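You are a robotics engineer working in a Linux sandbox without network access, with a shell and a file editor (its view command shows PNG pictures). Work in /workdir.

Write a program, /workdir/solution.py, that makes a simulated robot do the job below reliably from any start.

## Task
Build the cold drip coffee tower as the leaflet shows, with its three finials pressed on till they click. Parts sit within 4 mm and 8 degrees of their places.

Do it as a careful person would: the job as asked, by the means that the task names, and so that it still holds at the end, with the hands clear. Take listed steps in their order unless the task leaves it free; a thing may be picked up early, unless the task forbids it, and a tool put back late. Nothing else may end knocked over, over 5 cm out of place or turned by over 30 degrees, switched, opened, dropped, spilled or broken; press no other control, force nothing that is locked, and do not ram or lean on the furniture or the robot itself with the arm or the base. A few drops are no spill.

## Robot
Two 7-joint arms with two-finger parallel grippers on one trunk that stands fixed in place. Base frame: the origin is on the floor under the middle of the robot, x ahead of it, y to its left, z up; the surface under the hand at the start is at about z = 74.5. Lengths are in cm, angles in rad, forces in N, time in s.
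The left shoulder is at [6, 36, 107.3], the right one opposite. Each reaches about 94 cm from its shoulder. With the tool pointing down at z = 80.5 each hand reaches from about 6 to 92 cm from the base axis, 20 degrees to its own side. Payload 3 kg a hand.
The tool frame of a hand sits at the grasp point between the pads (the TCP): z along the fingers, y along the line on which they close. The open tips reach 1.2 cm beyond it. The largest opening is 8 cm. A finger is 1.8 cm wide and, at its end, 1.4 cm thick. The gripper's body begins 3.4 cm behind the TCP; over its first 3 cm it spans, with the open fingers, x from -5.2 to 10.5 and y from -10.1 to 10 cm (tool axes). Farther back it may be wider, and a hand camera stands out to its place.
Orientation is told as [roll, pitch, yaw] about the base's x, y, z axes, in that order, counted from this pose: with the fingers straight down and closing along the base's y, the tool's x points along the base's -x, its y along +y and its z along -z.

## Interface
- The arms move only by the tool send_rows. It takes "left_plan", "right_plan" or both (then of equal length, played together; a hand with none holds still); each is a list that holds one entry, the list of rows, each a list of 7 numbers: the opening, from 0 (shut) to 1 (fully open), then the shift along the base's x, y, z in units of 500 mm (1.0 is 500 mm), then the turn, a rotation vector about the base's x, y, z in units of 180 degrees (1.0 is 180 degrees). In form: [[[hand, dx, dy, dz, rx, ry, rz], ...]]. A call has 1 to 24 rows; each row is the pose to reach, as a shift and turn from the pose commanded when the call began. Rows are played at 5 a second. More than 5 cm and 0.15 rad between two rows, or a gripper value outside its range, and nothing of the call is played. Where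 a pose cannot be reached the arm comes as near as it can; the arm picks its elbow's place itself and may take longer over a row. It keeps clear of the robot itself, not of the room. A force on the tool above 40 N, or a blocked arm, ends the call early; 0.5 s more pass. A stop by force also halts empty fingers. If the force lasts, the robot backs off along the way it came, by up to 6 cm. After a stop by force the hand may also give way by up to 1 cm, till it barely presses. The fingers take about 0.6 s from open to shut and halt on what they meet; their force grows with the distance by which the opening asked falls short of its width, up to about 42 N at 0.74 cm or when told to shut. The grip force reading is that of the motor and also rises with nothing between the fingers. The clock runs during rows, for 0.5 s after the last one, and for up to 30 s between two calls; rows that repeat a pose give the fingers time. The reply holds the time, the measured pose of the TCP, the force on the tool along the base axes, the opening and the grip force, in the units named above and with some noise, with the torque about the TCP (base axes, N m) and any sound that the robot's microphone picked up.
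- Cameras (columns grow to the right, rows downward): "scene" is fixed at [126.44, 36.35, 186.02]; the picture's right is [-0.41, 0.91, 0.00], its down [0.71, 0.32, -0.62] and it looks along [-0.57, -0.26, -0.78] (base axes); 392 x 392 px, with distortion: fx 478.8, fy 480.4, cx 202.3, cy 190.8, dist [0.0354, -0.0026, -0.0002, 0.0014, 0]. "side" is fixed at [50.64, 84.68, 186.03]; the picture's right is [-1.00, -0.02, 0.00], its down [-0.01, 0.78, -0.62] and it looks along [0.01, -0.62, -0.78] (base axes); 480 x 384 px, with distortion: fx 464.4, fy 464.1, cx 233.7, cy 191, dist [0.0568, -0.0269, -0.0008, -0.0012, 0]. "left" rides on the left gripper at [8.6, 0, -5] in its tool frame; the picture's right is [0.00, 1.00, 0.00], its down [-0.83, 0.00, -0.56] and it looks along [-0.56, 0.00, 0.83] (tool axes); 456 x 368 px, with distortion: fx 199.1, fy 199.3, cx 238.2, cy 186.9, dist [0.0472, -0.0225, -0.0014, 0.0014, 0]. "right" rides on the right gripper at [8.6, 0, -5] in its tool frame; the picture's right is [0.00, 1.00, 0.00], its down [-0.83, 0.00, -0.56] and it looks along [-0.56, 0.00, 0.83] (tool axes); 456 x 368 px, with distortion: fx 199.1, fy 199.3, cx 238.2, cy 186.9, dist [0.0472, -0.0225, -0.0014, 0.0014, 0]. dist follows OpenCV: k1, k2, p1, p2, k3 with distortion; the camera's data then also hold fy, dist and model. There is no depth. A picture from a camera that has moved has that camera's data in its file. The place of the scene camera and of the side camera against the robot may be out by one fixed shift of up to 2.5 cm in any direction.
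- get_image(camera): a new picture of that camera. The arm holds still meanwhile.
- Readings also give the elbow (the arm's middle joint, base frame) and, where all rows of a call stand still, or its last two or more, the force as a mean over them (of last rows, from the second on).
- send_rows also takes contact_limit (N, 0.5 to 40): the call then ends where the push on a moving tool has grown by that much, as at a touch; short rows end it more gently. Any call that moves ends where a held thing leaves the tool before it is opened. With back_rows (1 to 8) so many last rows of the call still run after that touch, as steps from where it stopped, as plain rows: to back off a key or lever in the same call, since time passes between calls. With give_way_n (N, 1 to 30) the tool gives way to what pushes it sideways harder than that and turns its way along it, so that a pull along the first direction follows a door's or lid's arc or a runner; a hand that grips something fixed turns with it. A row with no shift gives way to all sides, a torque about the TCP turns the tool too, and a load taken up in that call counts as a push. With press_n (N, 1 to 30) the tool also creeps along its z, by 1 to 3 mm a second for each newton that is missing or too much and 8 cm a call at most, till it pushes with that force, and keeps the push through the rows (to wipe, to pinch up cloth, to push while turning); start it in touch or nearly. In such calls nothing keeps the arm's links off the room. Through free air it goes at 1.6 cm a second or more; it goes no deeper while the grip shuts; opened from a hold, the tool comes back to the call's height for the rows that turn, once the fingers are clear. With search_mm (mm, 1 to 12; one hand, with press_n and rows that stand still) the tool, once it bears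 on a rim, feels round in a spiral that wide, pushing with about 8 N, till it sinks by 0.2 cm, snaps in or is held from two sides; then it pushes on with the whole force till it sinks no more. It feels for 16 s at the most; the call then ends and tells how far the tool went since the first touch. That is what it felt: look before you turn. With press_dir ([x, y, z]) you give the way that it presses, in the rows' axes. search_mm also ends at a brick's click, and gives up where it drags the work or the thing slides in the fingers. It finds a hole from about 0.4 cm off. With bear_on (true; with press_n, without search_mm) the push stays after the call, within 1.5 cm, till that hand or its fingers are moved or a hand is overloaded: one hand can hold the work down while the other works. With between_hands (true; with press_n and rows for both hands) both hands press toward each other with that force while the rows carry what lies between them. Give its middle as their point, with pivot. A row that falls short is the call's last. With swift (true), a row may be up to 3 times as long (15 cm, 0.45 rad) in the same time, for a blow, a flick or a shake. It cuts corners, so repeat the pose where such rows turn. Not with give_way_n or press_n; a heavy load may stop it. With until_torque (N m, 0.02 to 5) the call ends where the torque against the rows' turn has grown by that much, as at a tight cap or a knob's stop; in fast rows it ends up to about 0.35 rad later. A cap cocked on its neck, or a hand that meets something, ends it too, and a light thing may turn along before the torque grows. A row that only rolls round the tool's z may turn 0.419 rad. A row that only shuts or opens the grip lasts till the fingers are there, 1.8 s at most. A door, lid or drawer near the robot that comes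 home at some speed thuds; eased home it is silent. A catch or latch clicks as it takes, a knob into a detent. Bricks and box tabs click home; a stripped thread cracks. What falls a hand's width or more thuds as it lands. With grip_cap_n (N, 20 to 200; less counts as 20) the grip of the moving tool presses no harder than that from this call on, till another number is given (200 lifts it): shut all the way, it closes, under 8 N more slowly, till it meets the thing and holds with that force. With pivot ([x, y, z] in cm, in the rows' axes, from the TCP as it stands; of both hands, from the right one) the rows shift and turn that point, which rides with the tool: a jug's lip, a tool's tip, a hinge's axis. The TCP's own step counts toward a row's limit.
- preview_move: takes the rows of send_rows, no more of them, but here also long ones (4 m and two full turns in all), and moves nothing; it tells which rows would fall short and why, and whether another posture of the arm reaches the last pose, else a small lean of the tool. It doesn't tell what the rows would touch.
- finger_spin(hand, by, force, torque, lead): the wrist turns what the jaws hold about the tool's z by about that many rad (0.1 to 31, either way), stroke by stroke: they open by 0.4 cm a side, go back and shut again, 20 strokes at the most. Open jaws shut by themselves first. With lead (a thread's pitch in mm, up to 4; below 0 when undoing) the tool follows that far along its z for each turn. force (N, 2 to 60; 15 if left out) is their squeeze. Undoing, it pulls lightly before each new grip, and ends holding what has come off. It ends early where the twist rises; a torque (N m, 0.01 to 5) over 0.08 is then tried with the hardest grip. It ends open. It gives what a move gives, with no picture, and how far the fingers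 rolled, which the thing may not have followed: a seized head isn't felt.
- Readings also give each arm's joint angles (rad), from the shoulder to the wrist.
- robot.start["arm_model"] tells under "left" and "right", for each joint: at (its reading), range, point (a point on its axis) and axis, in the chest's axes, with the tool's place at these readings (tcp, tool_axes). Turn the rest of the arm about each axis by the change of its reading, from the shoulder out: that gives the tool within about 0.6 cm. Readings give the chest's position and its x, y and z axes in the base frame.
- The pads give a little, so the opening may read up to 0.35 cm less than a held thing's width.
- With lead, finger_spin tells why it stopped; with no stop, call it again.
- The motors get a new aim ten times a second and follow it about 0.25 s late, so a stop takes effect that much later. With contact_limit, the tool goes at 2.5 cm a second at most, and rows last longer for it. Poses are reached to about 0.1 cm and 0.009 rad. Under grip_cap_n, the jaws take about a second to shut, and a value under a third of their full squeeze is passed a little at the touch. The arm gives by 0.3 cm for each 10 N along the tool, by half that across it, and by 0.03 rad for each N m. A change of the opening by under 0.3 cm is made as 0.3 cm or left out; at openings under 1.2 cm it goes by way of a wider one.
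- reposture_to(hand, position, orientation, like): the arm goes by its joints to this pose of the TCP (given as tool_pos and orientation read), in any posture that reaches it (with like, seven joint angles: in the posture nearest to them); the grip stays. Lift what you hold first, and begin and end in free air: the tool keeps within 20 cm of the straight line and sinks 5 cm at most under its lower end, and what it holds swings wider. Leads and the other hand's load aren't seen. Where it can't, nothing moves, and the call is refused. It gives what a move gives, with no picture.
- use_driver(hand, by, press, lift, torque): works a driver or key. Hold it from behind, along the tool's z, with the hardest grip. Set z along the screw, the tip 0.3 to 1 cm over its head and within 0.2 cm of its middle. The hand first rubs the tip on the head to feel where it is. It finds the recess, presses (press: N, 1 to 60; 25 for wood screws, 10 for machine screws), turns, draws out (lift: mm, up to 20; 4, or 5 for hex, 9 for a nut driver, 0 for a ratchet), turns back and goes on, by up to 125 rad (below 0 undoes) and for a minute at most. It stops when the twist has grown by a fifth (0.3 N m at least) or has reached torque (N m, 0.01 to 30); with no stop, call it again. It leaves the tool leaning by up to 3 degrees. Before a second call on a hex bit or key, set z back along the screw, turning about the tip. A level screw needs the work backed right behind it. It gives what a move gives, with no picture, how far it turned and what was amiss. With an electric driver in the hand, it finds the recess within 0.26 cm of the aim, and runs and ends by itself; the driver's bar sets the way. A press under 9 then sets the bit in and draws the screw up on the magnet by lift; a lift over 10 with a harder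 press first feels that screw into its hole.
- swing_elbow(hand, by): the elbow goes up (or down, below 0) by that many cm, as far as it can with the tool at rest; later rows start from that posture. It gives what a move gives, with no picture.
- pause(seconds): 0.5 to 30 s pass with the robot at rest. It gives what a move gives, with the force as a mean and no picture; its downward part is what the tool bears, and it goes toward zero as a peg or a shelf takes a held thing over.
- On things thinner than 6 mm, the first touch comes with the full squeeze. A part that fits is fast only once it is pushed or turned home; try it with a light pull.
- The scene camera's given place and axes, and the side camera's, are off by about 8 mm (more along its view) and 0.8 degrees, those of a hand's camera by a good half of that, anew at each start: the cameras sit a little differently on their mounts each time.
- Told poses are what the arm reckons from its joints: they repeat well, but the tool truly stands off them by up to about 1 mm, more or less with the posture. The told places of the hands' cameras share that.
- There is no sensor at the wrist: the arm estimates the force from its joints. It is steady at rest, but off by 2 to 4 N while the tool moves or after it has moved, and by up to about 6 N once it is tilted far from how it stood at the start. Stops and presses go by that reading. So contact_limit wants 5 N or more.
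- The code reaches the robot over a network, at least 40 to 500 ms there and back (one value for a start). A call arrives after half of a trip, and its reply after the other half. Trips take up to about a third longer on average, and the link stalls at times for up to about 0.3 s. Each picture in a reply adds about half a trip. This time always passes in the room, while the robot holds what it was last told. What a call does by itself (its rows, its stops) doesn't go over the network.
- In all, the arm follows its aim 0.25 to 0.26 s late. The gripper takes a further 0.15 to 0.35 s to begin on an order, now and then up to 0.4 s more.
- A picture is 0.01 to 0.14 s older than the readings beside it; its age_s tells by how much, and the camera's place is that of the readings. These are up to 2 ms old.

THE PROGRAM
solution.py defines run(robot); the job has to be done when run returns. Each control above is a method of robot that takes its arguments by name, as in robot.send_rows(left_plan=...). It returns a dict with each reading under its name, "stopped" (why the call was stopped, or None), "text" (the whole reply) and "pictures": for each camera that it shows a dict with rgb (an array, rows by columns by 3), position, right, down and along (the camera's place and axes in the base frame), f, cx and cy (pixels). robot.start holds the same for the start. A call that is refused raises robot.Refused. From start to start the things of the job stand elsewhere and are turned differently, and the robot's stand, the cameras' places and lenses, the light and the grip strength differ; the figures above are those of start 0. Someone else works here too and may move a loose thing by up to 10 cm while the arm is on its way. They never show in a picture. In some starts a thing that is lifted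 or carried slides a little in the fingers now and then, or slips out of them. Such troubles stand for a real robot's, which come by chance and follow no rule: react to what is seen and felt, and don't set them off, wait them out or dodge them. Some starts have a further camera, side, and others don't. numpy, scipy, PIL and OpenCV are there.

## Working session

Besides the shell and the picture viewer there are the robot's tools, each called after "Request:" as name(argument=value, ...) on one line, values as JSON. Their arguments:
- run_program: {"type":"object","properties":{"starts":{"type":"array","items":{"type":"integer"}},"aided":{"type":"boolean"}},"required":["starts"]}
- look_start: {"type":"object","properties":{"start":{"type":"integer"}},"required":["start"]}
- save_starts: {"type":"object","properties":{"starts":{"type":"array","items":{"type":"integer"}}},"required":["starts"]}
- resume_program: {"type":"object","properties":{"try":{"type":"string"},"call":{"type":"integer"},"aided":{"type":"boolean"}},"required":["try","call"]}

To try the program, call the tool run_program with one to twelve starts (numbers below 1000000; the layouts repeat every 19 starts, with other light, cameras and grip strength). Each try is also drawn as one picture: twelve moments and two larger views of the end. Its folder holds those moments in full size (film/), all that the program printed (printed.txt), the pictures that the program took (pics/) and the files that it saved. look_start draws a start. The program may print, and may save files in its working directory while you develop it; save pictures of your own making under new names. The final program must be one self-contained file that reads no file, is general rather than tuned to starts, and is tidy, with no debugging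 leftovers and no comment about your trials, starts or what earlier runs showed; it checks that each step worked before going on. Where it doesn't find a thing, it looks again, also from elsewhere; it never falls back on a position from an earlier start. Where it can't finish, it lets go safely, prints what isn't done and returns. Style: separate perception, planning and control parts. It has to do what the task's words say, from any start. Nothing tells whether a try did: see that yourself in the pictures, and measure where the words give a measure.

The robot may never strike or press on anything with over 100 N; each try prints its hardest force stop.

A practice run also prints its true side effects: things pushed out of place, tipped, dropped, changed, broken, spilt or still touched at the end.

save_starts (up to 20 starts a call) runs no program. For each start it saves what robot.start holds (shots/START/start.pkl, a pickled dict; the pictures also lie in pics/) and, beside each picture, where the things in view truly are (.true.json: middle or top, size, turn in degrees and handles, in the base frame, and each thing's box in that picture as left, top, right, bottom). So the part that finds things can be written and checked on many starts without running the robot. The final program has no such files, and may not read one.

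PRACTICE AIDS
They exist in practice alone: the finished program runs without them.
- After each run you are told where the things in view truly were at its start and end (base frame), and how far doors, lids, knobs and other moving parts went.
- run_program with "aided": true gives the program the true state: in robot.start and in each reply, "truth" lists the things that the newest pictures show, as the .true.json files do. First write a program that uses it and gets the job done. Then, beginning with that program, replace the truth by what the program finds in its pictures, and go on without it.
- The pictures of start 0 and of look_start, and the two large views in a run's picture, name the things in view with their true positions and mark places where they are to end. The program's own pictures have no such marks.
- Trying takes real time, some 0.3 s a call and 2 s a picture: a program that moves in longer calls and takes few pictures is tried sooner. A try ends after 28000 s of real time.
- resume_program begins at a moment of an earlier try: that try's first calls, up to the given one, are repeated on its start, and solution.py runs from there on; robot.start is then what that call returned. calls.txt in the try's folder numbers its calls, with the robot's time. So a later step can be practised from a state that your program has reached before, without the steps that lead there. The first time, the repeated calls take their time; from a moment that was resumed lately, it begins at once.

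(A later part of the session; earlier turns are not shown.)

```bash
cd /workdir; cat src/l_build.py
```

```text
NOMINAL_TABLE = 74.5
TOUCH = 6.0  # the push at which a feeling move ends
STRIDE, CARRYING_STRIDE = 4.0, 1.5  # in each row; a part that is dropped at speed would fly or roll far
STRAY = 10.0  # how far someone else may move a thing
SURVEY_HEIGHT = 33.5
SURVEY_POSES = [(58, 10, 0, 10), (36, 10, 0, 5), (36, 42, 0, 5), (58, 45, 0, 10), (62, 55, -80, 0), (70, 32, -150, 0),
                (45, 50, -70, 10), (45, 8, 60, 5), (66, 12, 50, 15)]  # x, y, yaw and pitch of the left hand


class Builder:
    """Takes the leaflet's steps one by one, and keeps track of where everything is."""

    def __init__(self, robot):
        self.robot = robot
        self.arms = [Arm(robot, "left"), Arm(robot, "right")]
        self.bench, self.tower, self.active = Bench(NOMINAL_TABLE), None, None
        self.missing = []  # parts that have gone, where they were last
        self.reachable = {}  # parts that the tower won't keep the hands from, and where they were then
        self.errand = None  # the part for whose sake others are being taken away
        self.vain_searches = 0
        self.failures = 0  # in a row
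        self.tried = []  # the moves that were begun meanwhile

    # ---- Getting about ---------------------------------------------------------------

    def travel(self, arm, end, then=None):
        """Goes to a pose by a clear path, such that the arm can go on straight to another."""
        arm.raise_elbow()
        if arm.load and not is_pinched(arm.load, arm.gap):
            self.look_at_load(arm)
        hand, stride = hand_spheres(arm.gap, arm.load), CARRYING_STRIDE if arm.load else STRIDE
        paths = (path for ways in ways_out(arm.pose, end) for path in routes(
            arm.chain, arm.joints, arm.pose, end, ways, hand, self.bench.obstacles(), self.bench.height, stride, then))
        for path in itertools.islice(paths, 4):
            if arm.can_follow(path if then is None else np.r_[path, [then]]):
                arm.trail.append(np.r_[[arm.pose], path])
                stopped = arm.play(path)
                if stopped or not arm.is_at(end):
                    raise Mishap(f"the {arm.side} arm was held up: {stopped}")
                return True
        return False

    def rise(self, arm, height):
        """Takes the whole hand above a height, straight up or drawn back first."""
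        hand = hand_spheres(arm.gap, arm.load)
        lack = -hand_gaps(arm.pose[None], hand, [], height)[0, 0]
        return lack < 0.5 or any(self.travel(arm, shifted(drawn_back(arm.pose, back), lack * UP)) for back in (0, 4, 9))

    @contextlib.contextmanager
    def wary_of(self, arm, *hazes):
        """Lifts the hand above spaces in which something may be, and keeps the hands out of them meanwhile."""
        hand = hand_spheres(arm.gap, arm.load)
        gaps = hand_gaps(arm.pose[None], hand, hazes, self.bench.height)[0, 1:]
        if gaps.min() < 0:
            self.rise(arm, max(space.pose[2, 3] for space, gap in zip(hazes, gaps) if gap < 0) + 1)
        self.bench.hazes = list(hazes)
        try:
            yield
        finally:
            self.bench.hazes = []

    def retrace(self, arm):
        """Goes back along the last path, if that is still clear."""
        path = arm.trail.pop() if arm.trail else None
        if path is None or not arm.is_at(path[-1], 1.0):
            return False
        gaps = hand_gaps(path, hand_spheres(arm.gap, arm.load), self.bench.obstacles(), self.bench.height)
        return bool((gaps >= np.minimum(gaps[-1], 0.3)).all()) and not arm.play(path[::-1])

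    def park(self, arm):
        pose = make_pose([33, 57 * arm.sign, self.bench.height + 37.5], TOOL_DOWN)
        while not arm.is_at(pose) and not self.travel(arm, pose):
            if not self.retrace(arm):
                if not self.rise(arm, self.bench.height + 44):
                    raise Mishap(f"the {arm.side} arm finds no way back")
                arm.reposture(shifted(pose, 10 * UP))
                arm.go(pose)
                break
        if arm.is_contorted(0.6):
            arm.reposture(pose)

    def use(self, arm):
        """Only one arm works at a time; the other waits at its side."""
        if self.active is not arm:
            self.park(self.arms[arm is self.arms[0]])
            self.active = arm
        return arm

    def arm_for(self, point):
        return self.use(self.active if self.active and abs(point[1]) < 8 else self.arms[int(point[1] < 0)])

    # ---- Looking ---------------------------------------------------------------------

    def look_at(self, arm, targets, count, choices=(), earlier=(), others=True):
        """Pictures of some points from several sides. The choices are the tool's axes to prefer."""
        hand, views = hand_spheres(arm.gap, arm.load), []
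        yaws = np.array([0, 1.2, -1.2, 2.2, -2.2]) + RANDOM.uniform(-0.4, 0.4) * bool(self.failures)
        choices = [*choices, *[tool_axes(yaw) for yaw in yaws if not arm.load]]

        def plan(axes):
            eyes = [view.eye for view in [*earlier, *views]]
            return viewpoints(arm.chain, axes, targets, hand, arm.load, self.bench, count - len(views), eyes)

        worths = [plan(axes)[1] * (1.4 if k == 0 else 1) for k, axes in enumerate(choices)] if others else [0]
        for k in np.argsort(worths)[::-1]:
            views += [arm.look() for tool in plan(choices[k])[0][::-1] if self.travel(arm, tool)]
            if len(views) == count:
                break
        return views

    def look_at_load(self, arm):
        """Takes a picture, and corrects how the load sits in the hand."""
        view = arm.look()
        arm.load = fit_load(arm.load, arm.load_views, self.bench.things())
        return view

    def look_round(self, arm, centre):
        """Pictures of the table round a place."""
        around = lattice(*[np.linspace(-13, 13, 5)] * 2, [0]).reshape(-1, 3)
        return self.look_at(arm, np.r_[centre[:2], self.bench.height + 3] + around, 4, [arm.pose[:3, :3]] * bool(arm.load))

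    def sweep(self, arm, shift=0 * UP):
        """Pictures of the arm's half of the table from above."""
        views = []
        for x, y, yaw, pitch in SURVEY_POSES:
            pose = make_pose([x, y * arm.sign, self.bench.height + SURVEY_HEIGHT] + shift,
                             tool_axes(np.radians(yaw) * arm.sign, np.radians(pitch)))
            poses = shifted(pose, np.outer([0, 6, 12], UP))
            clear = hand_gaps(poses, hand_spheres(arm.WIDEST), self.bench.obstacles(), self.bench.height).min(1) > 2.5
            if clear.any() and self.travel(self.use(arm), poses[clear][0]):
                arm.set_gap(arm.WIDEST)
                views.append(arm.look())
        return views

    def survey(self):
        """Finds how the cameras sit, and what is on the table."""
        for arm in self.arms:
            arm.go(shifted(arm.pose, max(0, NOMINAL_TABLE + SURVEY_HEIGHT - arm.pose[2, 3]) * UP))
        views, heights = [], []
        for arm in self.arms:
            own = self.sweep(arm)
            arm.mount, height = calibrate(own, NOMINAL_TABLE)
            views += own
            heights.append(height)
        self.bench = survey_bench(views, float(np.median([NOMINAL_TABLE, *heights])))

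    def known(self, kind):
        return [part for part in self.bench.parts if part.kind is kind]

    def loose(self, kind=None):
        fixed = self.tower.parts() if self.tower else []
        return [part for part in self.bench.parts if kind in (None, part.kind) and part not in fixed]

    def lacking(self):
        return {kind: count - len(self.known(kind)) for kind, count in CONTENTS.items() if len(self.known(kind)) < count}

    def lose(self, part):
        if part in self.bench.parts:
            self.bench.parts.remove(part)
        self.missing.append(part)

    def note_gone(self, views, *but):
        """Takes note of the loose parts that these views no longer show."""
        gone = [part for part in self.loose() if part not in but and is_gone(part, views, self.bench)]
        for part in gone:
            self.lose(part)
        return gone

    def search_near(self, part):
        """Looks round the place where a part was last."""
        views = self.look_round(self.arm_for(part.centre), part.centre)
        self.note_gone(views)
        low, high = part.centre[:2] - part.reach - 18, part.centre[:2] + part.reach + 18
        self.bench.parts += find_parts(self.lacking(), views, self.bench, self.bench.things(), low, high)

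    def search_table(self):
        """Looks over the whole table for the parts that are lacking, from other places than before."""
        shift = np.r_[RANDOM.uniform(-5, 5, 2), 0]
        views = [view for arm in self.arms for view in self.sweep(arm, shift)]
        self.note_gone(views)
        low, high = self.bench.outline.min(0), self.bench.outline.max(0)
        self.bench.parts += find_parts(self.lacking(), views, self.bench, self.bench.things(), low, high)
        if self.tower and self.lacking():
            self.search_tower(views)
        self.missing = []

    def search_tower(self, views):
        """Looks for parts that have fallen onto the tower."""
        middle, height = self.tower.foot.part.centre, self.tower.top() + 10 - self.bench.height
        arm = self.arm_for(middle)
        views = views + self.look_at(arm, np.concatenate([part.skin() for part in self.tower.parts()]), 3)
        self.bench.parts += find_parts(self.lacking(), views, self.bench, self.bench.things(),
                                       middle[:2] - 13, middle[:2] + 13, height, keen=True)

    def catch_up(self):
        """Looks for the parts that have gone, before a hand comes near the table again."""
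        while self.missing:
            with self.wary_of(self.active, *[haze(part.centre, 18, self.bench.height + 15) for part in self.missing]):
                part = self.missing[0]
                self.search_near(part)
                self.missing = [other for other in self.missing[1:] if other.kind in self.lacking()]
                if part.kind in self.lacking():
                    self.search_table()

    def inspect(self, arm, part, choices=()):
        """Takes close pictures of a part, and corrects its pose."""
        with self.wary_of(arm, haze(part.centre, part.kind.radius + STRAY, part.skin(200)[:, 2].max() - 1)):
            plain = part.kind in (SHORT_POST, LONG_POST, DECK) and part.axis[2] > 0.99
            views = self.look_at(arm, part.skin(), 2 if plain else 3, choices)
        if len(views) < 2:
            raise Mishap(f"the {arm.side} hand gets no view of the {part.kind.name}")
        if self.tower and part in self.tower.parts():
            self.follow_tower(arm, [], views)
            return views
        found = find_again(part, views, self.bench)
        if found is None:
            self.lose(part)
            raise Mishap(f"the {part.kind.name} is not where it was")
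        part.pose, part.score = found.pose, found.score
        if self.note_gone(views, part):
            raise Mishap(f"the {self.missing[0].kind.name} has been moved")
        return views

    def confirm(self, part, views):
        """Checks that the newest view shows the part where the others did, and refines its pose."""
        things = self.bench.things(part)
        motion, share = fit_parts([part], views[-1:], things, spring([0.3, 0.3, 0.02], 0.01))
        drift = np.linalg.norm(to_world(motion, part.centre[None])[0] - part.centre)
        if drift > 0.4 or share < 0.25 or is_gone(part, views[-1:], self.bench):
            raise Mishap(f"the {part.kind.name} has shifted")
        motion, _ = fit_parts([part], views, things, spring(0.2, 0.05), FINE)
        part.pose = levelled(Part(part.kind, motion @ part.pose), views, things).pose

    def follow_tower(self, arm, guides, views):
        """Corrects the tower's place from the views. If they don't show it there, finds it anew and says so."""
        if fit_tower(self.tower, guides, views, self.bench):
            return True
        foot = self.tower.foot.part
        with self.wary_of(arm, haze(foot.centre, BASE.radius + STRAY, self.tower.top())):
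            views = self.look_round(arm, foot.centre)
        if not (views and find_tower(self.tower, views, self.bench)):
            raise Mishap("the tower is not where it was")
        return False

    # ---- Picking and placing ---------------------------------------------------------

    def planner(self, part, seats, later=None, change=0.3, bench=None):
        """The change is the cost of taking the other arm."""
        chains, costs = zip(*[(arm.chain, 0 if arm is self.active else change) for arm in self.arms])
        return Planner(part, seats, self.tower, bench or self.bench, chains, costs, self.tried, later)

    def approach(self, arm, part, move, views):
        """Brings the open hand in front of a part, and adds a picture from there to the views.
        Tells whether the part is turned as the move supposes."""
        retreat = retreat_of(part.kind, inverse(part.pose) @ move.take)
        arm.set_gap(min(open_gap(move.width), arm.opening * arm.WIDEST))
        if not self.travel(arm, drawn_back(move.take, retreat), move.take):
            raise Mishap(f"the {arm.side} arm finds no way to the {part.kind.name}")
        arm.set_gap(open_gap(move.width))
        views.append(arm.look())
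        before = Part(part.kind, part.pose)
        self.confirm(part, views)
        if part.kind is not FINIAL:
            move.take = part.pose @ inverse(before.pose) @ move.take
            return True
        part.pose = (find_again(part, views, self.bench) or part).pose
        move.take = shifted(move.take, part.centre - before.centre)
        return move.as_ball or angle_between(part.axis, before.axis) < 0.35

    def pick(self, arm, part, move, views):
        kind, front = part.kind, drawn_back(move.take, retreat_of(part.kind, inverse(part.pose) @ move.take))
        try:
            if not arm.is_at(front, 0.15):
                arm.go(front)
            arm.go(move.take, 0.45, contact_limit=TOUCH + 1)
            if not arm.is_at(move.take, 0.3):
                raise Mishap(f"the fingers met something at the {kind.name}")
            views.append(arm.look())
            self.confirm(part, views)
            arm.shut_on(move.width)
            if abs(arm.gap - move.width + 0.1) > 0.45 + 0.3 * move.as_ball:
                raise Mishap(f"the fingers closed to {arm.gap} cm on the {kind.name}")
        except Mishap:
            arm.set_gap(open_gap(move.width))
            arm.go(front, 1.5)
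            raise
        arm.width, arm.source = move.width, part
        arm.load = squared_up(Part(kind, inverse(views[-1].tool) @ (upright(part) if move.as_ball else part).pose))
        self.bench.parts.remove(part)
        arm.go(shifted(arm.pose, max(lift_of(kind), self.tower.take_out(part)) * UP), 1.0)
        if kind is FINIAL:
            arm.go(drawn_back(arm.pose, LIFT), 1.0)
< truncated lines 293-297 >
... self.bench.obstacles(), self.bench.height)[:8]:
            if targets is not None and len(views) < 2:
                views += self.look_at(arm, targets, 2, [tool[:3, :3]], views, others=False)
            if self.travel(arm, shifted(tool, above * UP), tool):
                return views + [self.look_at_load(arm)]
        raise Mishap(f"the {arm.side} arm finds no way to carry the {arm.load.kind.name}")

    def poise(self, arm, goal, above):
        """Brings the load to just above its goal. Gives a picture from there."""
        if arm.go(shifted(aligned(arm.load, goal, arm.pose), above * UP), 0.5, contact_limit=2 * TOUCH):
            arm.go(shifted(arm.pose, 2 * UP), 1.0)
            raise Mishap(f"the {arm.load.kind.name} met something on its way down")
        return self.look_at_load(arm)

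    def lower(self, arm, goal, above):
        """Lets the poised load down on its goal till it bears. Gives how far above the goal it has stopped."""
        target = aligned(arm.load, goal, arm.pose)
        if not arm.is_at(shifted(target, above * UP), 0.03):
            arm.go(shifted(target, above * UP))
        return self.sink(arm, target)

    def sink(self, arm, target):
        arm.go(shifted(arm.pose, (target[2, 3] - 0.6 - arm.pose[2, 3]) * UP), 0.22, contact_limit=TOUCH)
        return arm.pose[2, 3] - target[2, 3]

    def insert(self, arm, seat):
        """Sets the load into its seat, and feels for the way in if it bears on a rim."""
        for _ in range(3):
            views = self.carry(arm, self.tower.goal(seat), seat.entry + 2.5, guide_points(self.tower, seat))
            if not self.follow_tower(arm, seat.supports, views):
                continue
            views.append(self.poise(arm, self.tower.goal(seat), seat.entry + 0.7))
            if not self.follow_tower(arm, seat.supports, views):
                continue
            left = self.lower(arm, self.tower.goal(seat), seat.entry + 0.7)
            for _ in range(2):
                if left > 0.3:
                    target = shifted(arm.pose, -left * UP)
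                    arm.stand(5, press_n=9, search_mm=4, press_dir=[0, 0, -1])
                    arm.go(shifted(arm.pose, 0.3 * UP))
                    left = self.sink(arm, target)
            if abs(left) <= 0.35:
                return
            arm.go(shifted(arm.pose, (seat.entry + 2.5 - left) * UP), 1.0)
        raise Mishap(f"the {seat.kind.name} does not go in")

    def release(self, arm):
        """Opens the hand and draws it back. Gives the part where it was let go."""
        part, retreat = arm.held(), retreat_of(arm.load.kind, inverse(arm.load.pose))
        arm.load = None
        arm.set_gap(open_gap(max(arm.gap, arm.width)))
        self.bench.parts.append(part)
        arm.go(drawn_back(arm.pose, retreat), 1.0)
        return part

    def check_seat(self, arm, part, seat):
        """Makes sure from pictures that a part that was let go sits in its seat."""
        views = [arm.look()]
        views += self.look_at(arm, part.skin(), 1, [arm.pose[:3, :3]], views)
        goal, things = self.tower.goal(seat), self.bench.things(part)
        start = Part(part.kind, shifted(part.pose, (goal[2, 3] - part.pose[2, 3]) * UP))
        motion, share = fit_parts([start], views, things, spring([0.2, 0.2, 0.1], 0.03))
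        part.pose, part.score = motion @ start.pose, share
        if share < 0.25 or not self.tower.admit(part, seat):
            raise Mishap(f"the {part.kind.name} does not sit in its place")

    def put_by(self, arm, goal):
        """Sets the load down on the table."""
        self.carry(arm, goal, LIFT)
        self.poise(arm, goal, 1.2)
        self.lower(arm, goal, 1.2)
        return self.release(arm)

    def put_back(self, arm):
        """Lets the load down again if it is still over the place where it was taken. Tells whether it did."""
        away = arm.held().centre - arm.source.centre
        if np.linalg.norm(away[:2]) > 1 or away[2] > 2 * LIFT or angle_between(arm.held().axis, arm.source.axis) > 0.3:
            return False
        self.sink(arm, shifted(arm.pose, -max(away[2], 0) * UP))
        self.release(arm)
        return True

    def shift(self, part, seats, later=None):
        """Makes one move with a part: into a seat, or by. With what will stand there later, only by."""
        rough = self.planner(part, seats, later).direct()
        if np.isfinite(rough.cost):
            arm, choices = self.use(self.arms[rough.arm]), [swing(rough.take[:3, 2], -UP) @ rough.take[:3, :3]]
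        else:
            arm, choices = self.arm_for(part.centre), []
        views, change = self.inspect(arm, part, choices), 0.3
        if any(self.tower.admit(part, seat) for seat in seats):
            return
        for _ in range(4):
            planner = self.planner(part, seats, later, change)
            move = planner.aside() if later else planner.best()
            if not np.isfinite(move.cost):
                raise Mishap(f"no grip was found for the {part.kind.name}")
            if self.arms[move.arm] is not arm:
                arm, change = self.use(self.arms[move.arm]), 10.0
                views = self.inspect(arm, part)
                continue
            self.tried.append(move)
            if self.approach(arm, part, move, views):
                break
            self.tried.pop()
        else:
            raise Mishap(f"it is not plain how the {part.kind.name} lies")
        self.pick(arm, part, move, views)
        if move.seat:
            snaps = arm.snaps
            self.insert(arm, move.seat)
            move.seat.pressed = part.kind is FINIAL and arm.snaps > snaps
            self.check_seat(arm, self.release(arm), move.seat)
        else:
            self.put_by(arm, move.goal)

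    def blocker_of(self, part):
        """The part to put by first, where other parts are what keeps the hands from this one."""
        def within_reach(without):
            return self.planner(part, [], bench=self.bench.without(without)).within_reach()

        def gap(other):
            return other.distance(part.skin()).min()

        if within_reach([]):
            return None
        near = sorted((other for other in self.loose() if other is not part and gap(other) < 12), key=gap)
        top = self.tower.last_in()[:5]
        if top and not within_reach(near):
            return top[0] if within_reach(near + top) else None
        movable = (other for other in near if np.isfinite(self.planner(other, []).aside().cost))
        return next(movable, None) if within_reach(near) else None

    def fetch(self, part, seats):
        """Moves a part, or first what is in the way."""
        blocker = self.blocker_of(part) if self.failures or part is self.errand else None
        if blocker:
            self.errand = part
        self.shift(*((blocker, []) if blocker else (part, seats)))

    def hover(self, top, gap, yaws):
        """Brings a hand with the fingers down to just above a point, at one of these yaws. Gives the arm."""
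        tools = make_pose(top, turn(np.outer(yaws, UP)) @ TOOL_DOWN)
        for arm in sorted(self.arms, key=lambda arm: arm is not self.active):
            self.use(arm).set_gap(gap)
            costs = posture_costs(arm.chain, tools, self.bench.obstacles(), self.bench.height)
            costs += 0.2 * np.abs(twist_between(arm.pose, tools))
            if any(self.travel(arm, shifted(tool, 2.5 * UP), tool) for tool in tools[np.argsort(costs)[:4]]):
                return arm
        raise Mishap("the arms find no way to a finial")

    def straighten(self, seat):
        """Pinches a finial from two sides in turn, which sets it upright on its pin."""
        self.follow_tower(self.active, seat.supports, self.look_at(self.active, seat.part.skin(), 2))
        height, width = FINIAL.grips[0]
        middle = self.tower.goal(seat)[:3, 3] + (height + 0.15) * UP
        for yaw in (0, np.pi / 2):
            arm = self.hover(middle, open_gap(width), [yaw, yaw + np.pi])
            if not arm.go(make_pose(middle, arm.pose[:3, :3]), 0.45, contact_limit=TOUCH + 1):
                arm.set_gap(0)
                arm.set_gap(open_gap(width))
            arm.go(shifted(arm.pose, 4.5 * UP), 1.0)

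    def press(self, seat):
        """Presses a finial home with the shut fingertips."""
        if self.failures:
            self.straighten(seat)
        top = self.tower.goal(seat)[:3, 3] + (FINIAL.height + 1.2) * UP
        arm = self.hover(top, 0, np.arange(12) * np.pi / 6)
        snaps = arm.snaps
        arm.look()
        if -0.3 < self.sink(arm, make_pose(top)) < 0.18 + 0.1 * self.failures:
            arm.stand(10, press_n=30)
            for _ in range(6):
                if arm.snaps == snaps and arm.go(shifted(arm.pose, -0.15 * UP), 0.05):
                    break
        arm.go(shifted(arm.pose, 4.5 * UP), 1.0)
        seat.pressed = arm.snaps > snaps
        if not seat.pressed:
            raise Mishap("a finial has not clicked")

    # ---- The job ---------------------------------------------------------------------

    def recover(self):
        """After a mishap, brings the hands into a state from which a step can begin anew."""
        for arm in [arm for arm in self.arms if arm.load]:
            part, load, arm.load = arm.held(), arm.load, None
            arm.stand(4)
            if arm.gap < arm.EMPTY:
                arm.set_gap(min(arm.width, 2.0))
                self.lose(part)
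                continue
            arm.load = load
            self.look_at_load(arm)
            if self.put_back(arm):
                continue
            planner = self.planner(arm.held(), [])
            for goal in (pose for spot in planner.free_spots(3, arm.chain) for pose, _, _ in planner.rest_poses(spot)):
                if placements(arm.load, arm.gap, goal, arm.pose, arm.chain, self.bench.obstacles(), self.bench.height):
                    self.put_by(arm, goal)
                    break
            else:
                raise Mishap(f"no place was found to put down the {part.kind.name}")

    def persist(self, done, action, tries):
        """Repeats an action till its aim is reached."""
        for _ in range(tries):
            if done():
                break
            try:
                self.recover()
                self.catch_up()
                if self.failures > 1 or self.active.is_contorted():
                    self.park(self.active)
                action()
                self.failures, self.tried = 0, []
            except (Mishap, self.robot.Refused) as mishap:
                print(f"Trying again: {mishap}")
                self.failures += 1
        return done()

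    def find_base(self):
        if not self.known(BASE):
            return self.search_table()
        base = self.known(BASE)[0]
        self.inspect(self.arm_for(base.centre), base)
        self.tower = Tower(base)

    def crowding(self):
        """The loose parts near the base of which it isn't known whether they can be reached in their turn."""
        return [part for part in self.loose() if self.tower.distance(part.centre) < 22
                and np.linalg.norm(part.centre - self.reachable.get(part, np.inf)) > 1]

    def make_room(self):
        """Moves a part away from the base if the tower would later keep the hands from it."""
        for part in self.crowding()[:1]:
            steps = [step for step in self.tower.steps if not self.finished(step)]
            before = list(itertools.takewhile(lambda step: step[0].kind is not part.kind, steps))
            coming = [Part(seat.kind, self.tower.goal(seat)) for seat in itertools.chain(*before)]
            if coming and len(before) < len(steps):
                if part.kind is FINIAL:
                    self.inspect(self.arm_for(part.centre), part)
                used = [other for step in before for other in self.loose(step[0].kind)]
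                later, seats = self.bench.obstacles(part, *used) + coming, steps[len(before)]
                planner = self.planner(part, seats, later)
                if planner.onward_cost(part.pose) > planner.FAIR_COST + 2 and np.isfinite(planner.aside().cost):
                    self.shift(part, seats, later)
            self.reachable[part] = part.centre

    def advance(self):
        """Does the next thing towards finishing the first step that isn't."""
        step = next(step for step in self.tower.steps if not self.finished(step))
        kind, free = step[0].kind, [seat for seat in step if not seat.part]
        unpressed = [seat for seat in step if seat.part and kind is FINIAL and not seat.pressed]
        here = self.active.pose[:3, 3]
        parts = sorted(self.loose(kind), key=lambda part: (round(part.axis[2]), np.linalg.norm(part.centre - here)))
        strays = [part for part in self.loose() if part is self.errand or self.tower.distance(part.centre) < BASE.radius]
        if strays and self.failures < 4:
            self.fetch(strays[0], free if strays[0].kind is kind else [])
        elif unpressed:
            self.press(unpressed[0])
        elif parts:
            self.fetch(parts[self.failures // 2 % len(parts)], free)
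        elif self.vain_searches < 3:
            self.search_table()
            self.vain_searches += not self.loose(kind)
        else:
            raise Impasse(f"no {kind.name} is to be found")

    @staticmethod
    def finished(seats):
        return all(seat.part and (seat.pressed or seat.kind is not FINIAL) for seat in seats)

    def build(self):
        self.survey()
        self.persist(lambda: not self.lacking(), self.search_table, 1)
        if not self.persist(lambda: self.tower, self.find_base, 5):
            raise Impasse("the base is not to be found")
        seats = []
        for step in self.tower.steps:
            seats += step
            self.persist(lambda: not self.crowding(), self.make_room, len(self.crowding()) + 4)
            if not self.persist(lambda: self.finished(seats), self.advance, 14 + 4 * len(step)):
                raise Impasse(f"the tries for the {step[0].kind.name} are used up")

    def leave(self):
        """Puts down what is still held, takes the hands away and tells what isn't done."""
        self.missing = []
        self.persist(lambda: not any(arm.load for arm in self.arms), lambda: None, 3)
        for arm in sorted(self.arms, key=lambda arm: arm is not self.active):
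            try:
                self.park(arm)
            except (Mishap, self.robot.Refused) as mishap:
                print(f"The {arm.side} arm stays where it is: {mishap}")
        undone = [step[0].kind.name for step in self.tower.steps if not self.finished(step)] if self.tower else ["all"]
        print(f"Not done: {', '.join(undone)}." if undone else "The tower is built.")


def run(robot):
    builder = Builder(robot)
    try:
        builder.build()
    except (Impasse, Mishap, robot.Refused) as mishap:
        print(f"Giving up: {mishap}")
    builder.leave()
```

```bash
cd /workdir; cat src/a_head.py src/b_kit.py
```

```text
"""Builds the cold drip coffee tower with two arms and the cameras on their hands.

Lengths are in cm, angles in rad, forces in N. A pose is a 4 x 4 matrix in the
robot's base frame. The z axis of a part is its axis of revolution and its origin
is the end that is lowest in the finished tower.

The file has five sections: geometry, the kit, perception, planning and control.
"""
import contextlib
import functools
import heapq
import itertools
import operator
from dataclasses import dataclass, field, replace

import cv2
import numpy as np
from scipy import ndimage
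from scipy.spatial.transform import Rotation

# ======================================================================================
# Geometry
# ======================================================================================

EX, EY, UP = np.eye(3)
TOOL_DOWN = np.diag([-1.0, 1.0, -1.0])


def unit(v):
    v = np.asarray(v, float)
    return v / np.maximum(np.linalg.norm(v, axis=-1, keepdims=True), 1e-12)


def turn(rotvec):
    return Rotation.from_rotvec(rotvec).as_matrix()


def rotvec(axes):
    return Rotation.from_matrix(axes).as_rotvec()


def make_pose(position=(0, 0, 0), axes=np.eye(3)):
    position, axes = np.asarray(position, float), np.asarray(axes, float)
    pose = np.zeros(np.broadcast_shapes(position.shape[:-1], axes.shape[:-2]) + (4, 4))
    pose[..., :3, :3], pose[..., :3, 3], pose[..., 3, 3] = axes, position, 1
    return pose


def inverse(pose):
    back = np.swapaxes(pose[..., :3, :3], -1, -2)
    return make_pose(-(back @ pose[..., :3, 3:])[..., 0], back)


def shifted(pose, shift):
    return make_pose(pose[..., :3, 3] + shift, pose[..., :3, :3])


def to_world(pose, points):
    return points @ np.swapaxes(pose[..., :3, :3], -1, -2) + pose[..., None, :3, 3]


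def to_local(pose, points):
    return (points - pose[:3, 3]) @ pose[:3, :3]


def heading(angle):
    return np.stack([np.cos(angle), np.sin(angle), np.zeros_like(angle, float)], -1)


def tilted(tilt, count):
    """Directions all round that lean by the tilt from the vertical."""
    return np.sin(tilt) * heading(np.arange(count) * 2 * np.pi / count) + np.cos(tilt) * UP


def swing(start, end):
    """The shortest rotation that takes one direction into another."""
    cross = np.cross(start, end)
    sine = np.linalg.norm(cross, axis=-1, keepdims=True)
    cosine = np.sum(start * end, -1, keepdims=True)
    return turn(np.where(sine > 1e-9, unit(cross), EX) * np.arctan2(sine, cosine))


def angle_between(a, b):
    return np.arccos(np.clip(np.sum(a * b, -1), -1, 1))


def tool_axes(yaw, pitch=0.0):
    """The fingers point down, pitched so that the camera looks more steeply, then yawed."""
    return turn(UP * yaw) @ turn(EY * pitch) @ TOOL_DOWN


def spun(angles):
    """Poses that turn about their own z axis."""
    return make_pose(axes=turn(np.multiply.outer(angles, UP)))


def lattice(*ranges):
    return np.stack(np.meshgrid(*ranges, indexing="ij"), -1)


# ======================================================================================
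# The kit
# ======================================================================================

TABLE, MAT, BOARD, DARK, LIGHT, BRASS, GLASS, WHITE, SHADE = range(9)
LOOKS_LIKE = {BOARD: [BOARD, DARK], DARK: [DARK, BOARD], LIGHT: [LIGHT, DARK], BRASS: [BRASS, LIGHT, DARK, WHITE],
              GLASS: [GLASS, WHITE], WHITE: [WHITE, GLASS], SHADE: [DARK]}
PIN_CIRCLE = 6.2
PIN_PLACES = PIN_CIRCLE * heading(np.radians([0.0, 120.0, 240.0]))


class Solid:
    """A solid of revolution from its outline: rows of radius, height and the colour up to the next row."""

    STEP, MARGIN = 0.05, 4.0

    def __init__(self, outline, offset=(0, 0, 0)):
        self.corners = np.array(outline, float)[:, :2]
        self.colours = np.array(outline)[:, 2].astype(int)
        self.offset = np.array(offset, float)
        self.sides = np.roll(self.corners, -1, 0) - self.corners
        self.normals = unit(self.sides[:, ::-1] * [1, -1])
        self.real = (self.corners[:, 0] > 0) | (self.sides[:, 0] > 0)
        self.low = np.array([0, self.corners[:, 1].min() - self.MARGIN])
        self.high = self.corners.max(0) + self.MARGIN
        grid = lattice(*[np.arange(a, b + self.STEP, self.STEP) for a, b in zip(self.low, self.high)])
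        distance, inside = np.full(grid.shape[:2], np.inf), np.zeros(grid.shape[:2], bool)
        for start, side in zip(self.corners[self.real], self.sides[self.real]):
            along = np.clip((grid - start) @ side / (side @ side), 0, 1)
            distance = np.minimum(distance, np.linalg.norm(grid - start - along[..., None] * side, axis=-1))
            if side[1]:
                share = (grid[..., 1] + 1e-4 - start[1]) / side[1]
                inside ^= (share >= 0) & (share < 1) & (grid[..., 0] < start[0] + share * side[0])
        self.field = np.where(inside, -distance, distance).astype(np.float32)

    def distance(self, points):
        """Signed distance to the surface."""
        local = points - self.offset.astype(points.dtype)
        row = np.hypot(local[..., 0], local[..., 1]) / self.STEP
        column = (local[..., 2] - float(self.low[1])) / self.STEP
        rows, columns = self.field.shape
        near_row, near_column = np.minimum(row, rows - 1), np.clip(column, 0, columns - 1)
        beyond = self.STEP * np.hypot(row - near_row, column - near_column)
        return self.field[(near_row + 0.5).astype(int), (near_column + 0.5).astype(int)] + beyond

    def surface(self, spacing):
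        """Points spread over the surface, with their normals, colours and areas."""
        points, normals, colours, areas = [], [], [], []
        for k in np.flatnonzero(self.real):
            count = max(1, round(np.linalg.norm(self.sides[k]) / spacing))
            for j in range(count):
                radius, height = self.corners[k] + self.sides[k] * (j + 0.5) / count
                around = max(3, round(2 * np.pi * radius / spacing))
                out = heading((np.arange(around) + 0.5 * j) * 2 * np.pi / around)
                points.append(self.offset + radius * out + height * UP)
                normals.append(self.normals[k, 0] * out + self.normals[k, 1] * UP)
                colours.append(np.full(around, self.colours[k]))
                areas.append(np.full(around, 2 * np.pi * radius * np.linalg.norm(self.sides[k]) / count / around))
        return [np.concatenate(values) for values in (points, normals, colours, areas)]


@dataclass(eq=False)
class Kind:
    """What all parts of one sort have in common."""
    name: str
    solids: list
    rings: tuple = ()  # further circles that show as edges: radius, height, x, y
    grips: tuple = ()  # where the jaws may close across the axis: height and width
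    makeshifts: tuple = ()  # the same, but only good for putting the part by
    rests: tuple = ((0, 0),)  # tilts in degrees at which it may be let go on the table, and at which it then settles
    keyed: bool = False  # whether its turn about its own axis matters

    def __post_init__(self):
        self.radius = self.solids[0].corners[:, 0].max()
        self.height = max(solid.corners[:, 1].max() for solid in self.solids)
        self.middle = UP * self.height / 2
        self.reach = float(np.hypot(self.radius, self.height / 2))
        spacing = np.clip(self.radius / 4, 0.45, 1.3)
        surfaces = [solid.surface(spacing) for solid in self.solids]
        self.skin, self.normals, self.colours, _ = map(np.concatenate, zip(*surfaces))
        labels = np.concatenate([surface[2] + 10 * k for k, surface in enumerate(surfaces)])
        self.patches = [labels == label for label in np.unique(labels)]  # one for each colour of each solid
        self.colour = int(np.bincount(self.colours)[:SHADE].argmax())

    def rest_height(self, axes):
        """How high the middle is when the part lies on a flat top with its axis along these directions."""
        radius, height = (self.solids[0].corners - [0, self.height / 2]).T
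        rise = axes[..., 2:]
        return (radius * np.sqrt(np.maximum(1 - rise ** 2, 0)) - height * rise).max(-1)

    def distance(self, points):
        return np.min([solid.distance(points) for solid in self.solids], 0)


def post_kind(name, body, length, colour):
    outline = [(0, 0, BRASS), (0.98, 0, BRASS), (0.98, 1.65, colour), (0.98, body, colour), (0.48, body, BRASS),
               (0.48, length - 0.2, BRASS), (0.32, length, BRASS), (0, length, BRASS)]
    return Kind(name, [Solid(outline)], grips=((body - 0.6, 2.0), (body - 1.6, 2.0), (body / 2, 2.0)),
                makeshifts=((0.6, 2.0), (body / 4, 2.0), (body * 0.7, 2.0)), rests=((0, 0), (90, 90)))


def vessel_kind(name, nozzle, shoulder, radius, length):
    """A glass with a nozzle and a neck below its shoulder, and a brass band round its mouth."""
    outline = [*nozzle, (1.65, shoulder - 1.1, GLASS), (1.65, shoulder, GLASS), (radius - 0.2, shoulder, GLASS),
               (radius, shoulder + 0.22, GLASS), (radius, length - 0.3, BRASS), (radius, length, BRASS),
               (radius - 0.23, length, BRASS), (radius - 0.23, length - 0.3, GLASS), (0, length - 0.3, GLASS)]
    return Kind(name, [Solid(outline)], grips=((length - 1.6, 2 * radius), (length - 2.8, 2 * radius)),
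                makeshifts=((shoulder + 1.0, 2 * radius), (shoulder + 2.4, 2 * radius)), rests=((90, 90), (70, 90)))


BASE = Kind("base", [
    Solid([(0, 0, SHADE), (8.8, 0, BOARD), (8.8, 1.85, BOARD), (8.45, 2.2, BOARD), (0, 2.2, BOARD)]),
    Solid([(3.22, 2.2, BRASS), (3.67, 2.2, BRASS), (3.67, 2.7, BRASS), (3.22, 2.7, BRASS)]),
    *[Solid([(0, 2.2, BRASS), (0.48, 2.2, BRASS), (0.48, 3.5, BRASS), (0.32, 3.7, BRASS), (0, 3.7, BRASS)], place)
      for place in PIN_PLACES],
], keyed=True)
DECK = Kind("deck", [Solid([(2.02, 0, BOARD), (7.67, 0, BOARD), (7.67, 0.65, BOARD), (7.55, 0.8, BOARD),
                            (2.02, 0.8, BOARD)])], rings=tuple((0.53, 0.8, x, y) for x, y, _ in PIN_PLACES), keyed=True)
SHORT_POST = post_kind("short post", 10.5, 12.7, DARK)
LONG_POST = post_kind("long post", 12.2, 13.9, LIGHT)
CARAFE = Kind("carafe", [Solid([
    (0, 0, GLASS), (2.8, 0, GLASS), (3.0, 0.2, GLASS), (3.0, 4.92, GLASS), (2.34, 6.45, BOARD), (2.34, 7.11, BOARD),
    (2.16, 7.11, GLASS), (2.32, 7.6, GLASS), (2.08, 7.6, GLASS), (1.93, 7.25, BOARD), (1.93, 6.6, GLASS),
    (0, 6.6, GLASS)])], grips=((4.6, 6.0), (3.6, 6.0)), makeshifts=((0.9, 6.0), (2.2, 6.0)),
    rests=((0, 0), (90, 90), (15, 0), (70, 90)))
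GROUNDS_GLASS = vessel_kind("grounds glass", [(0, 0, WHITE), (0.35, 0, WHITE), (0.35, 0.7, WHITE), (1.4, 1.3, GLASS)],
                            2.6, 2.8, 8.9)
FLASK = vessel_kind("flask", [(0, 0, BRASS), (0.2, 0, BRASS), (0.2, 0.8, BRASS), (0.57, 1.0, BRASS),
                              (0.57, 2.35, BRASS), (1.3, 2.7, GLASS)], 4.0, 3.0, 11.9)
STONE = Kind("filter stone", [Solid([
    (0, 0, WHITE), (2.15, 0, WHITE), (2.35, 0.33, WHITE), (2.27, 0.5, WHITE), (0.2, 0.5, GLASS), (0.2, 6.1, GLASS),
    (0.7, 6.1, GLASS), (0.7, 7.0, GLASS), (0.5, 7.2, GLASS), (0, 7.2, GLASS)])], 
    grips=((7.25, 1.4), (6.7, 1.4)), makeshifts=((0.3, 4.7),), rests=((0, 0), (20, 0), (104, 104), (80, 104)))
LID = Kind("lid", [Solid([
    (0, 0, BOARD), (2.4, 0, BOARD), (2.7, 0.3, BOARD), (2.7, 0.8, BOARD), (3.08, 0.8, BOARD), (3.08, 1.18, BOARD),
    (2.9, 1.38, BOARD), (0.88, 1.38, BOARD), (0.88, 2.66, BOARD), (0.6, 3.0, BOARD), (0, 3.0, BOARD)])],
    grips=((2.75, 1.76),), makeshifts=((1.0, 6.16),), rests=((0, 0), (22, 0), (45, 0), (62, 0), (145, 145)))
FINIAL = Kind("finial", [Solid([
    (0, 0, DARK), (0.52, 0, BRASS), (0.98, 0, BRASS), (0.98, 1.27, BRASS), (0.85, 1.55, BRASS), (0.67, 1.79, BRASS),
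    (0.33, 2.01, BRASS), (0, 2.1, BRASS)])], 
    grips=((1.4, 2.0), (1.15, 2.0)), rests=((0, 0), (90, 90), (17, 0), (107, 90), (159, 90)))
HOLDER = Kind("holder", [Solid([(1.9, 0, LIGHT), (2.7, 0, LIGHT), (2.7, 3.5, LIGHT), (1.9, 3.5, SHADE)])])
PEG = Kind("peg", [Solid([(0, 0, LIGHT), (0.45, 0, LIGHT), (0.45, 1.2, LIGHT), (0, 1.2, LIGHT)])])


@dataclass(eq=False)
class Part:
    kind: Kind
    pose: np.ndarray
    score: float = 0.0  # how well the pictures bore this pose out, 0 to 1

    @property
    def axis(self):
        return self.pose[:3, 2]

    @property
    def centre(self):
        return self.pose[:3, 3] + self.axis * self.kind.height / 2

    @property
    def reach(self):
        return self.kind.reach

    def skin(self, count=40):
        """About so many points on the surface."""
        return to_world(self.pose, self.kind.skin[::1 + len(self.kind.skin) // count])

    def distance(self, points):
        return self.kind.distance(to_local(self.pose.astype(points.dtype), points))

    def patches(self, keen):
        """Groups of points on the surface, each with its own material or all that may show within it."""
        skin = to_world(self.pose, self.kind.skin + 0.2 * self.kind.normals)
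        groups = [(skin[chosen], self.kind.colours[chosen][0]) for chosen in self.kind.patches]
        return [(points, [own] if keen else LOOKS_LIKE[own]) for points, own in groups if own < SHADE or not keen]


class Prism:
    """A convex section in the local x-z plane, drawn out along y to both sides."""

    def __init__(self, pose, section, half_width):
        self.pose, self.half_width = pose, half_width
        self.section = np.array(section, np.float32)
        self.normals = unit((np.roll(self.section, -1, 0) - self.section)[:, ::-1] * [1, -1]).astype(np.float32)
        middle = (self.section.min(0) + self.section.max(0)) / 2
        self.centre = to_world(pose, np.array([[middle[0], 0, middle[1]]]))[0]
        self.reach = np.hypot(np.linalg.norm(self.section - middle, axis=1).max(), half_width)

    def distance(self, points):
        local = to_local(self.pose.astype(points.dtype), points)
        faces = (local[..., ::2] @ self.normals.T - (self.section * self.normals).sum(1)).max(-1)
        return np.maximum(faces, np.abs(local[..., 1]) - self.half_width)

    def corners(self):
        return to_world(self.pose, np.array([(x, y * self.half_width, z) for x, z in self.section for y in (-1, 1)]))

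    def patches(self, _):
        return [(self.corners(), list(range(BOARD, SHADE)))]


def haze(centre, reach, top):
    """The space up to some height, and to some reach round a place."""
    section = [(-reach, -30), (reach, -30), (reach, 0), (-reach, 0)]
    return Prism(make_pose([centre[0], centre[1], top]), section, reach)


MAT_HEIGHT = 1.0
BATTEN_SECTION, BATTEN_PLACES = [(-4.1, 0), (4.1, 0), (4.1, 1.2), (-4.1, 1.2)], (-3.5 * EY, 3.5 * EY)
LEAFLET_SECTION = [(-0.3, 0), (19.3, 0), (19.3, 1), (16.5, 27.2), (14.7, 27.2), (-0.3, 1)]
LEAFLET_HALF_WIDTH = 21.0


@dataclass
class Bench:
    """What is known of the table and of all that stands on it."""
    height: float
    outline: np.ndarray = None
    bare: np.ndarray = None  # places where the table or a mat was seen to be empty
    mats: list = field(default_factory=list)
    stands: list = field(default_factory=list)  # the pegs and battens on which posts and decks come
    hazes: list = field(default_factory=list)  # spaces anywhere within which a part may be
    fixtures: list = field(default_factory=list)
    parts: list = field(default_factory=list)

    def without(self, parts):
        return replace(self, parts=[part for part in self.parts if part not in parts])

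    def things(self, *without):
        return [thing for thing in self.fixtures + self.parts if not any(thing is other for other in without)]

    def obstacles(self, *without):
        return self.mats + self.stands + self.hazes + self.things(*without)

    def floor(self, points):
        """The height of the table or the mat under these points."""
        level = points * [1, 1, 0] + UP * (self.height + MAT_HEIGHT / 2)
        on_mats = sum((mat.distance(level) < 0 for mat in self.mats), np.zeros(level.shape[:-1]))
        return self.height + MAT_HEIGHT * (on_mats > 0)

    def perch(self, point):
        """The height of the base or the highest deck that lies under a point; 0 if none does."""
        boards = [part for part in self.parts if part.kind.keyed
                  and np.linalg.norm((point - part.centre)[:2]) < part.kind.radius]
        tops = [part.pose[2, 3] + part.kind.solids[0].corners[:, 1].max() for part in boards]
        return max([top for top in tops if top < point[2]], default=0)

    def inset(self, points):
        """How far within the table's edge these points lie."""
        inward = unit((np.roll(self.outline, -1, 0) - self.outline)[:, ::-1] * [-1, 1])
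        return (points[..., :2] @ inward.T - (self.outline * inward).sum(1)).min(-1)


@dataclass(eq=False)
class Seat:
    """A place in the tower."""
    kind: Kind
    place: np.ndarray  # of the part's origin, in the frame of the base
    entry: float = 0.0  # how far the part goes down from where it may first touch
    supports: tuple = ()  # the seats of the parts that guide it
    part: Part = None
    pressed: bool = False


class Tower:
    """The seats in the steps of the leaflet, and the parts that sit in them."""

    def __init__(self, base):
        self.foot = Seat(BASE, 0 * UP, part=base)
        carafe = Seat(CARAFE, 2.2 * UP, 0.5, (self.foot,))
        short_posts = [Seat(SHORT_POST, place + 2.2 * UP, 1.5, (self.foot,)) for place in PIN_PLACES]
        lower_deck = Seat(DECK, 12.7 * UP, 2.2, short_posts)
        glass = Seat(GROUNDS_GLASS, 10.9 * UP, 2.6, (lower_deck,))
        stone = Seat(STONE, 13.9 * UP, 5.9, (glass,))
        long_posts = [Seat(LONG_POST, post.place + 11.3 * UP, 1.4, (post,)) for post in short_posts]
        upper_deck = Seat(DECK, 25.7 * UP, 1.7, long_posts)
        finials = [Seat(FINIAL, post.place + 13.15 * UP, 0.75, (post,)) for post in long_posts]
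        flask = Seat(FLASK, 22.5 * UP, 4.0, (upper_deck,))
        lid = Seat(LID, 33.5 * UP, 0.8, (flask,))
        self.steps = [[carafe], short_posts, [lower_deck], [glass], [stone], long_posts, [upper_deck], finials,
                      [flask], [lid]]
        self.seats = [self.foot, *itertools.chain(*self.steps)]

    def parts(self):
        return [seat.part for seat in self.seats if seat.part]

    def ideal(self, seat):
        return self.foot.part.pose @ make_pose(seat.place)

    def goal(self, seat):
        """Where a part belongs, given how the parts that guide it sit."""
        guides = [other for other in seat.supports if other.part]
        offsets = [other.part.pose[:3, 3] - self.ideal(other)[:3, 3] for other in guides] or [0 * UP]
        return shifted(self.ideal(seat), np.mean(offsets, 0) * [1, 1, 0])

    def top(self):
        return max(part.pose[2, 3] + part.kind.height for part in self.parts())

    def admit(self, part, seat):
        """Enters a part in a seat if it sits there, and tells whether it does."""
        ideal = Part(seat.kind, self.goal(seat))
        if np.linalg.norm(part.centre - ideal.centre) > 0.4 or angle_between(part.axis, UP) > 0.12:
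            return False
        part.pose, seat.part = shifted(ideal.pose, (part.centre - ideal.centre) * [1, 1, 0]), part
        return True

    def take_out(self, part):
        """Frees the part's seat, if it has one. Gives how far it has to rise to come free."""
        for seat in self.seats:
            if seat.part is part:
                seat.part = None
                return seat.entry + 1.8
        return 0

    def last_in(self):
        """The parts that can be taken out again, in the order for that."""
        filled = [seat for seat in self.seats[:0:-1] if seat.part]
        return [seat.part for seat in itertools.takewhile(lambda seat: not seat.pressed, filled)]

    def distance(self, points):
        """How far these points lie from the tower's axis."""
        return np.linalg.norm((points - self.foot.part.centre)[..., :2], axis=-1)
```

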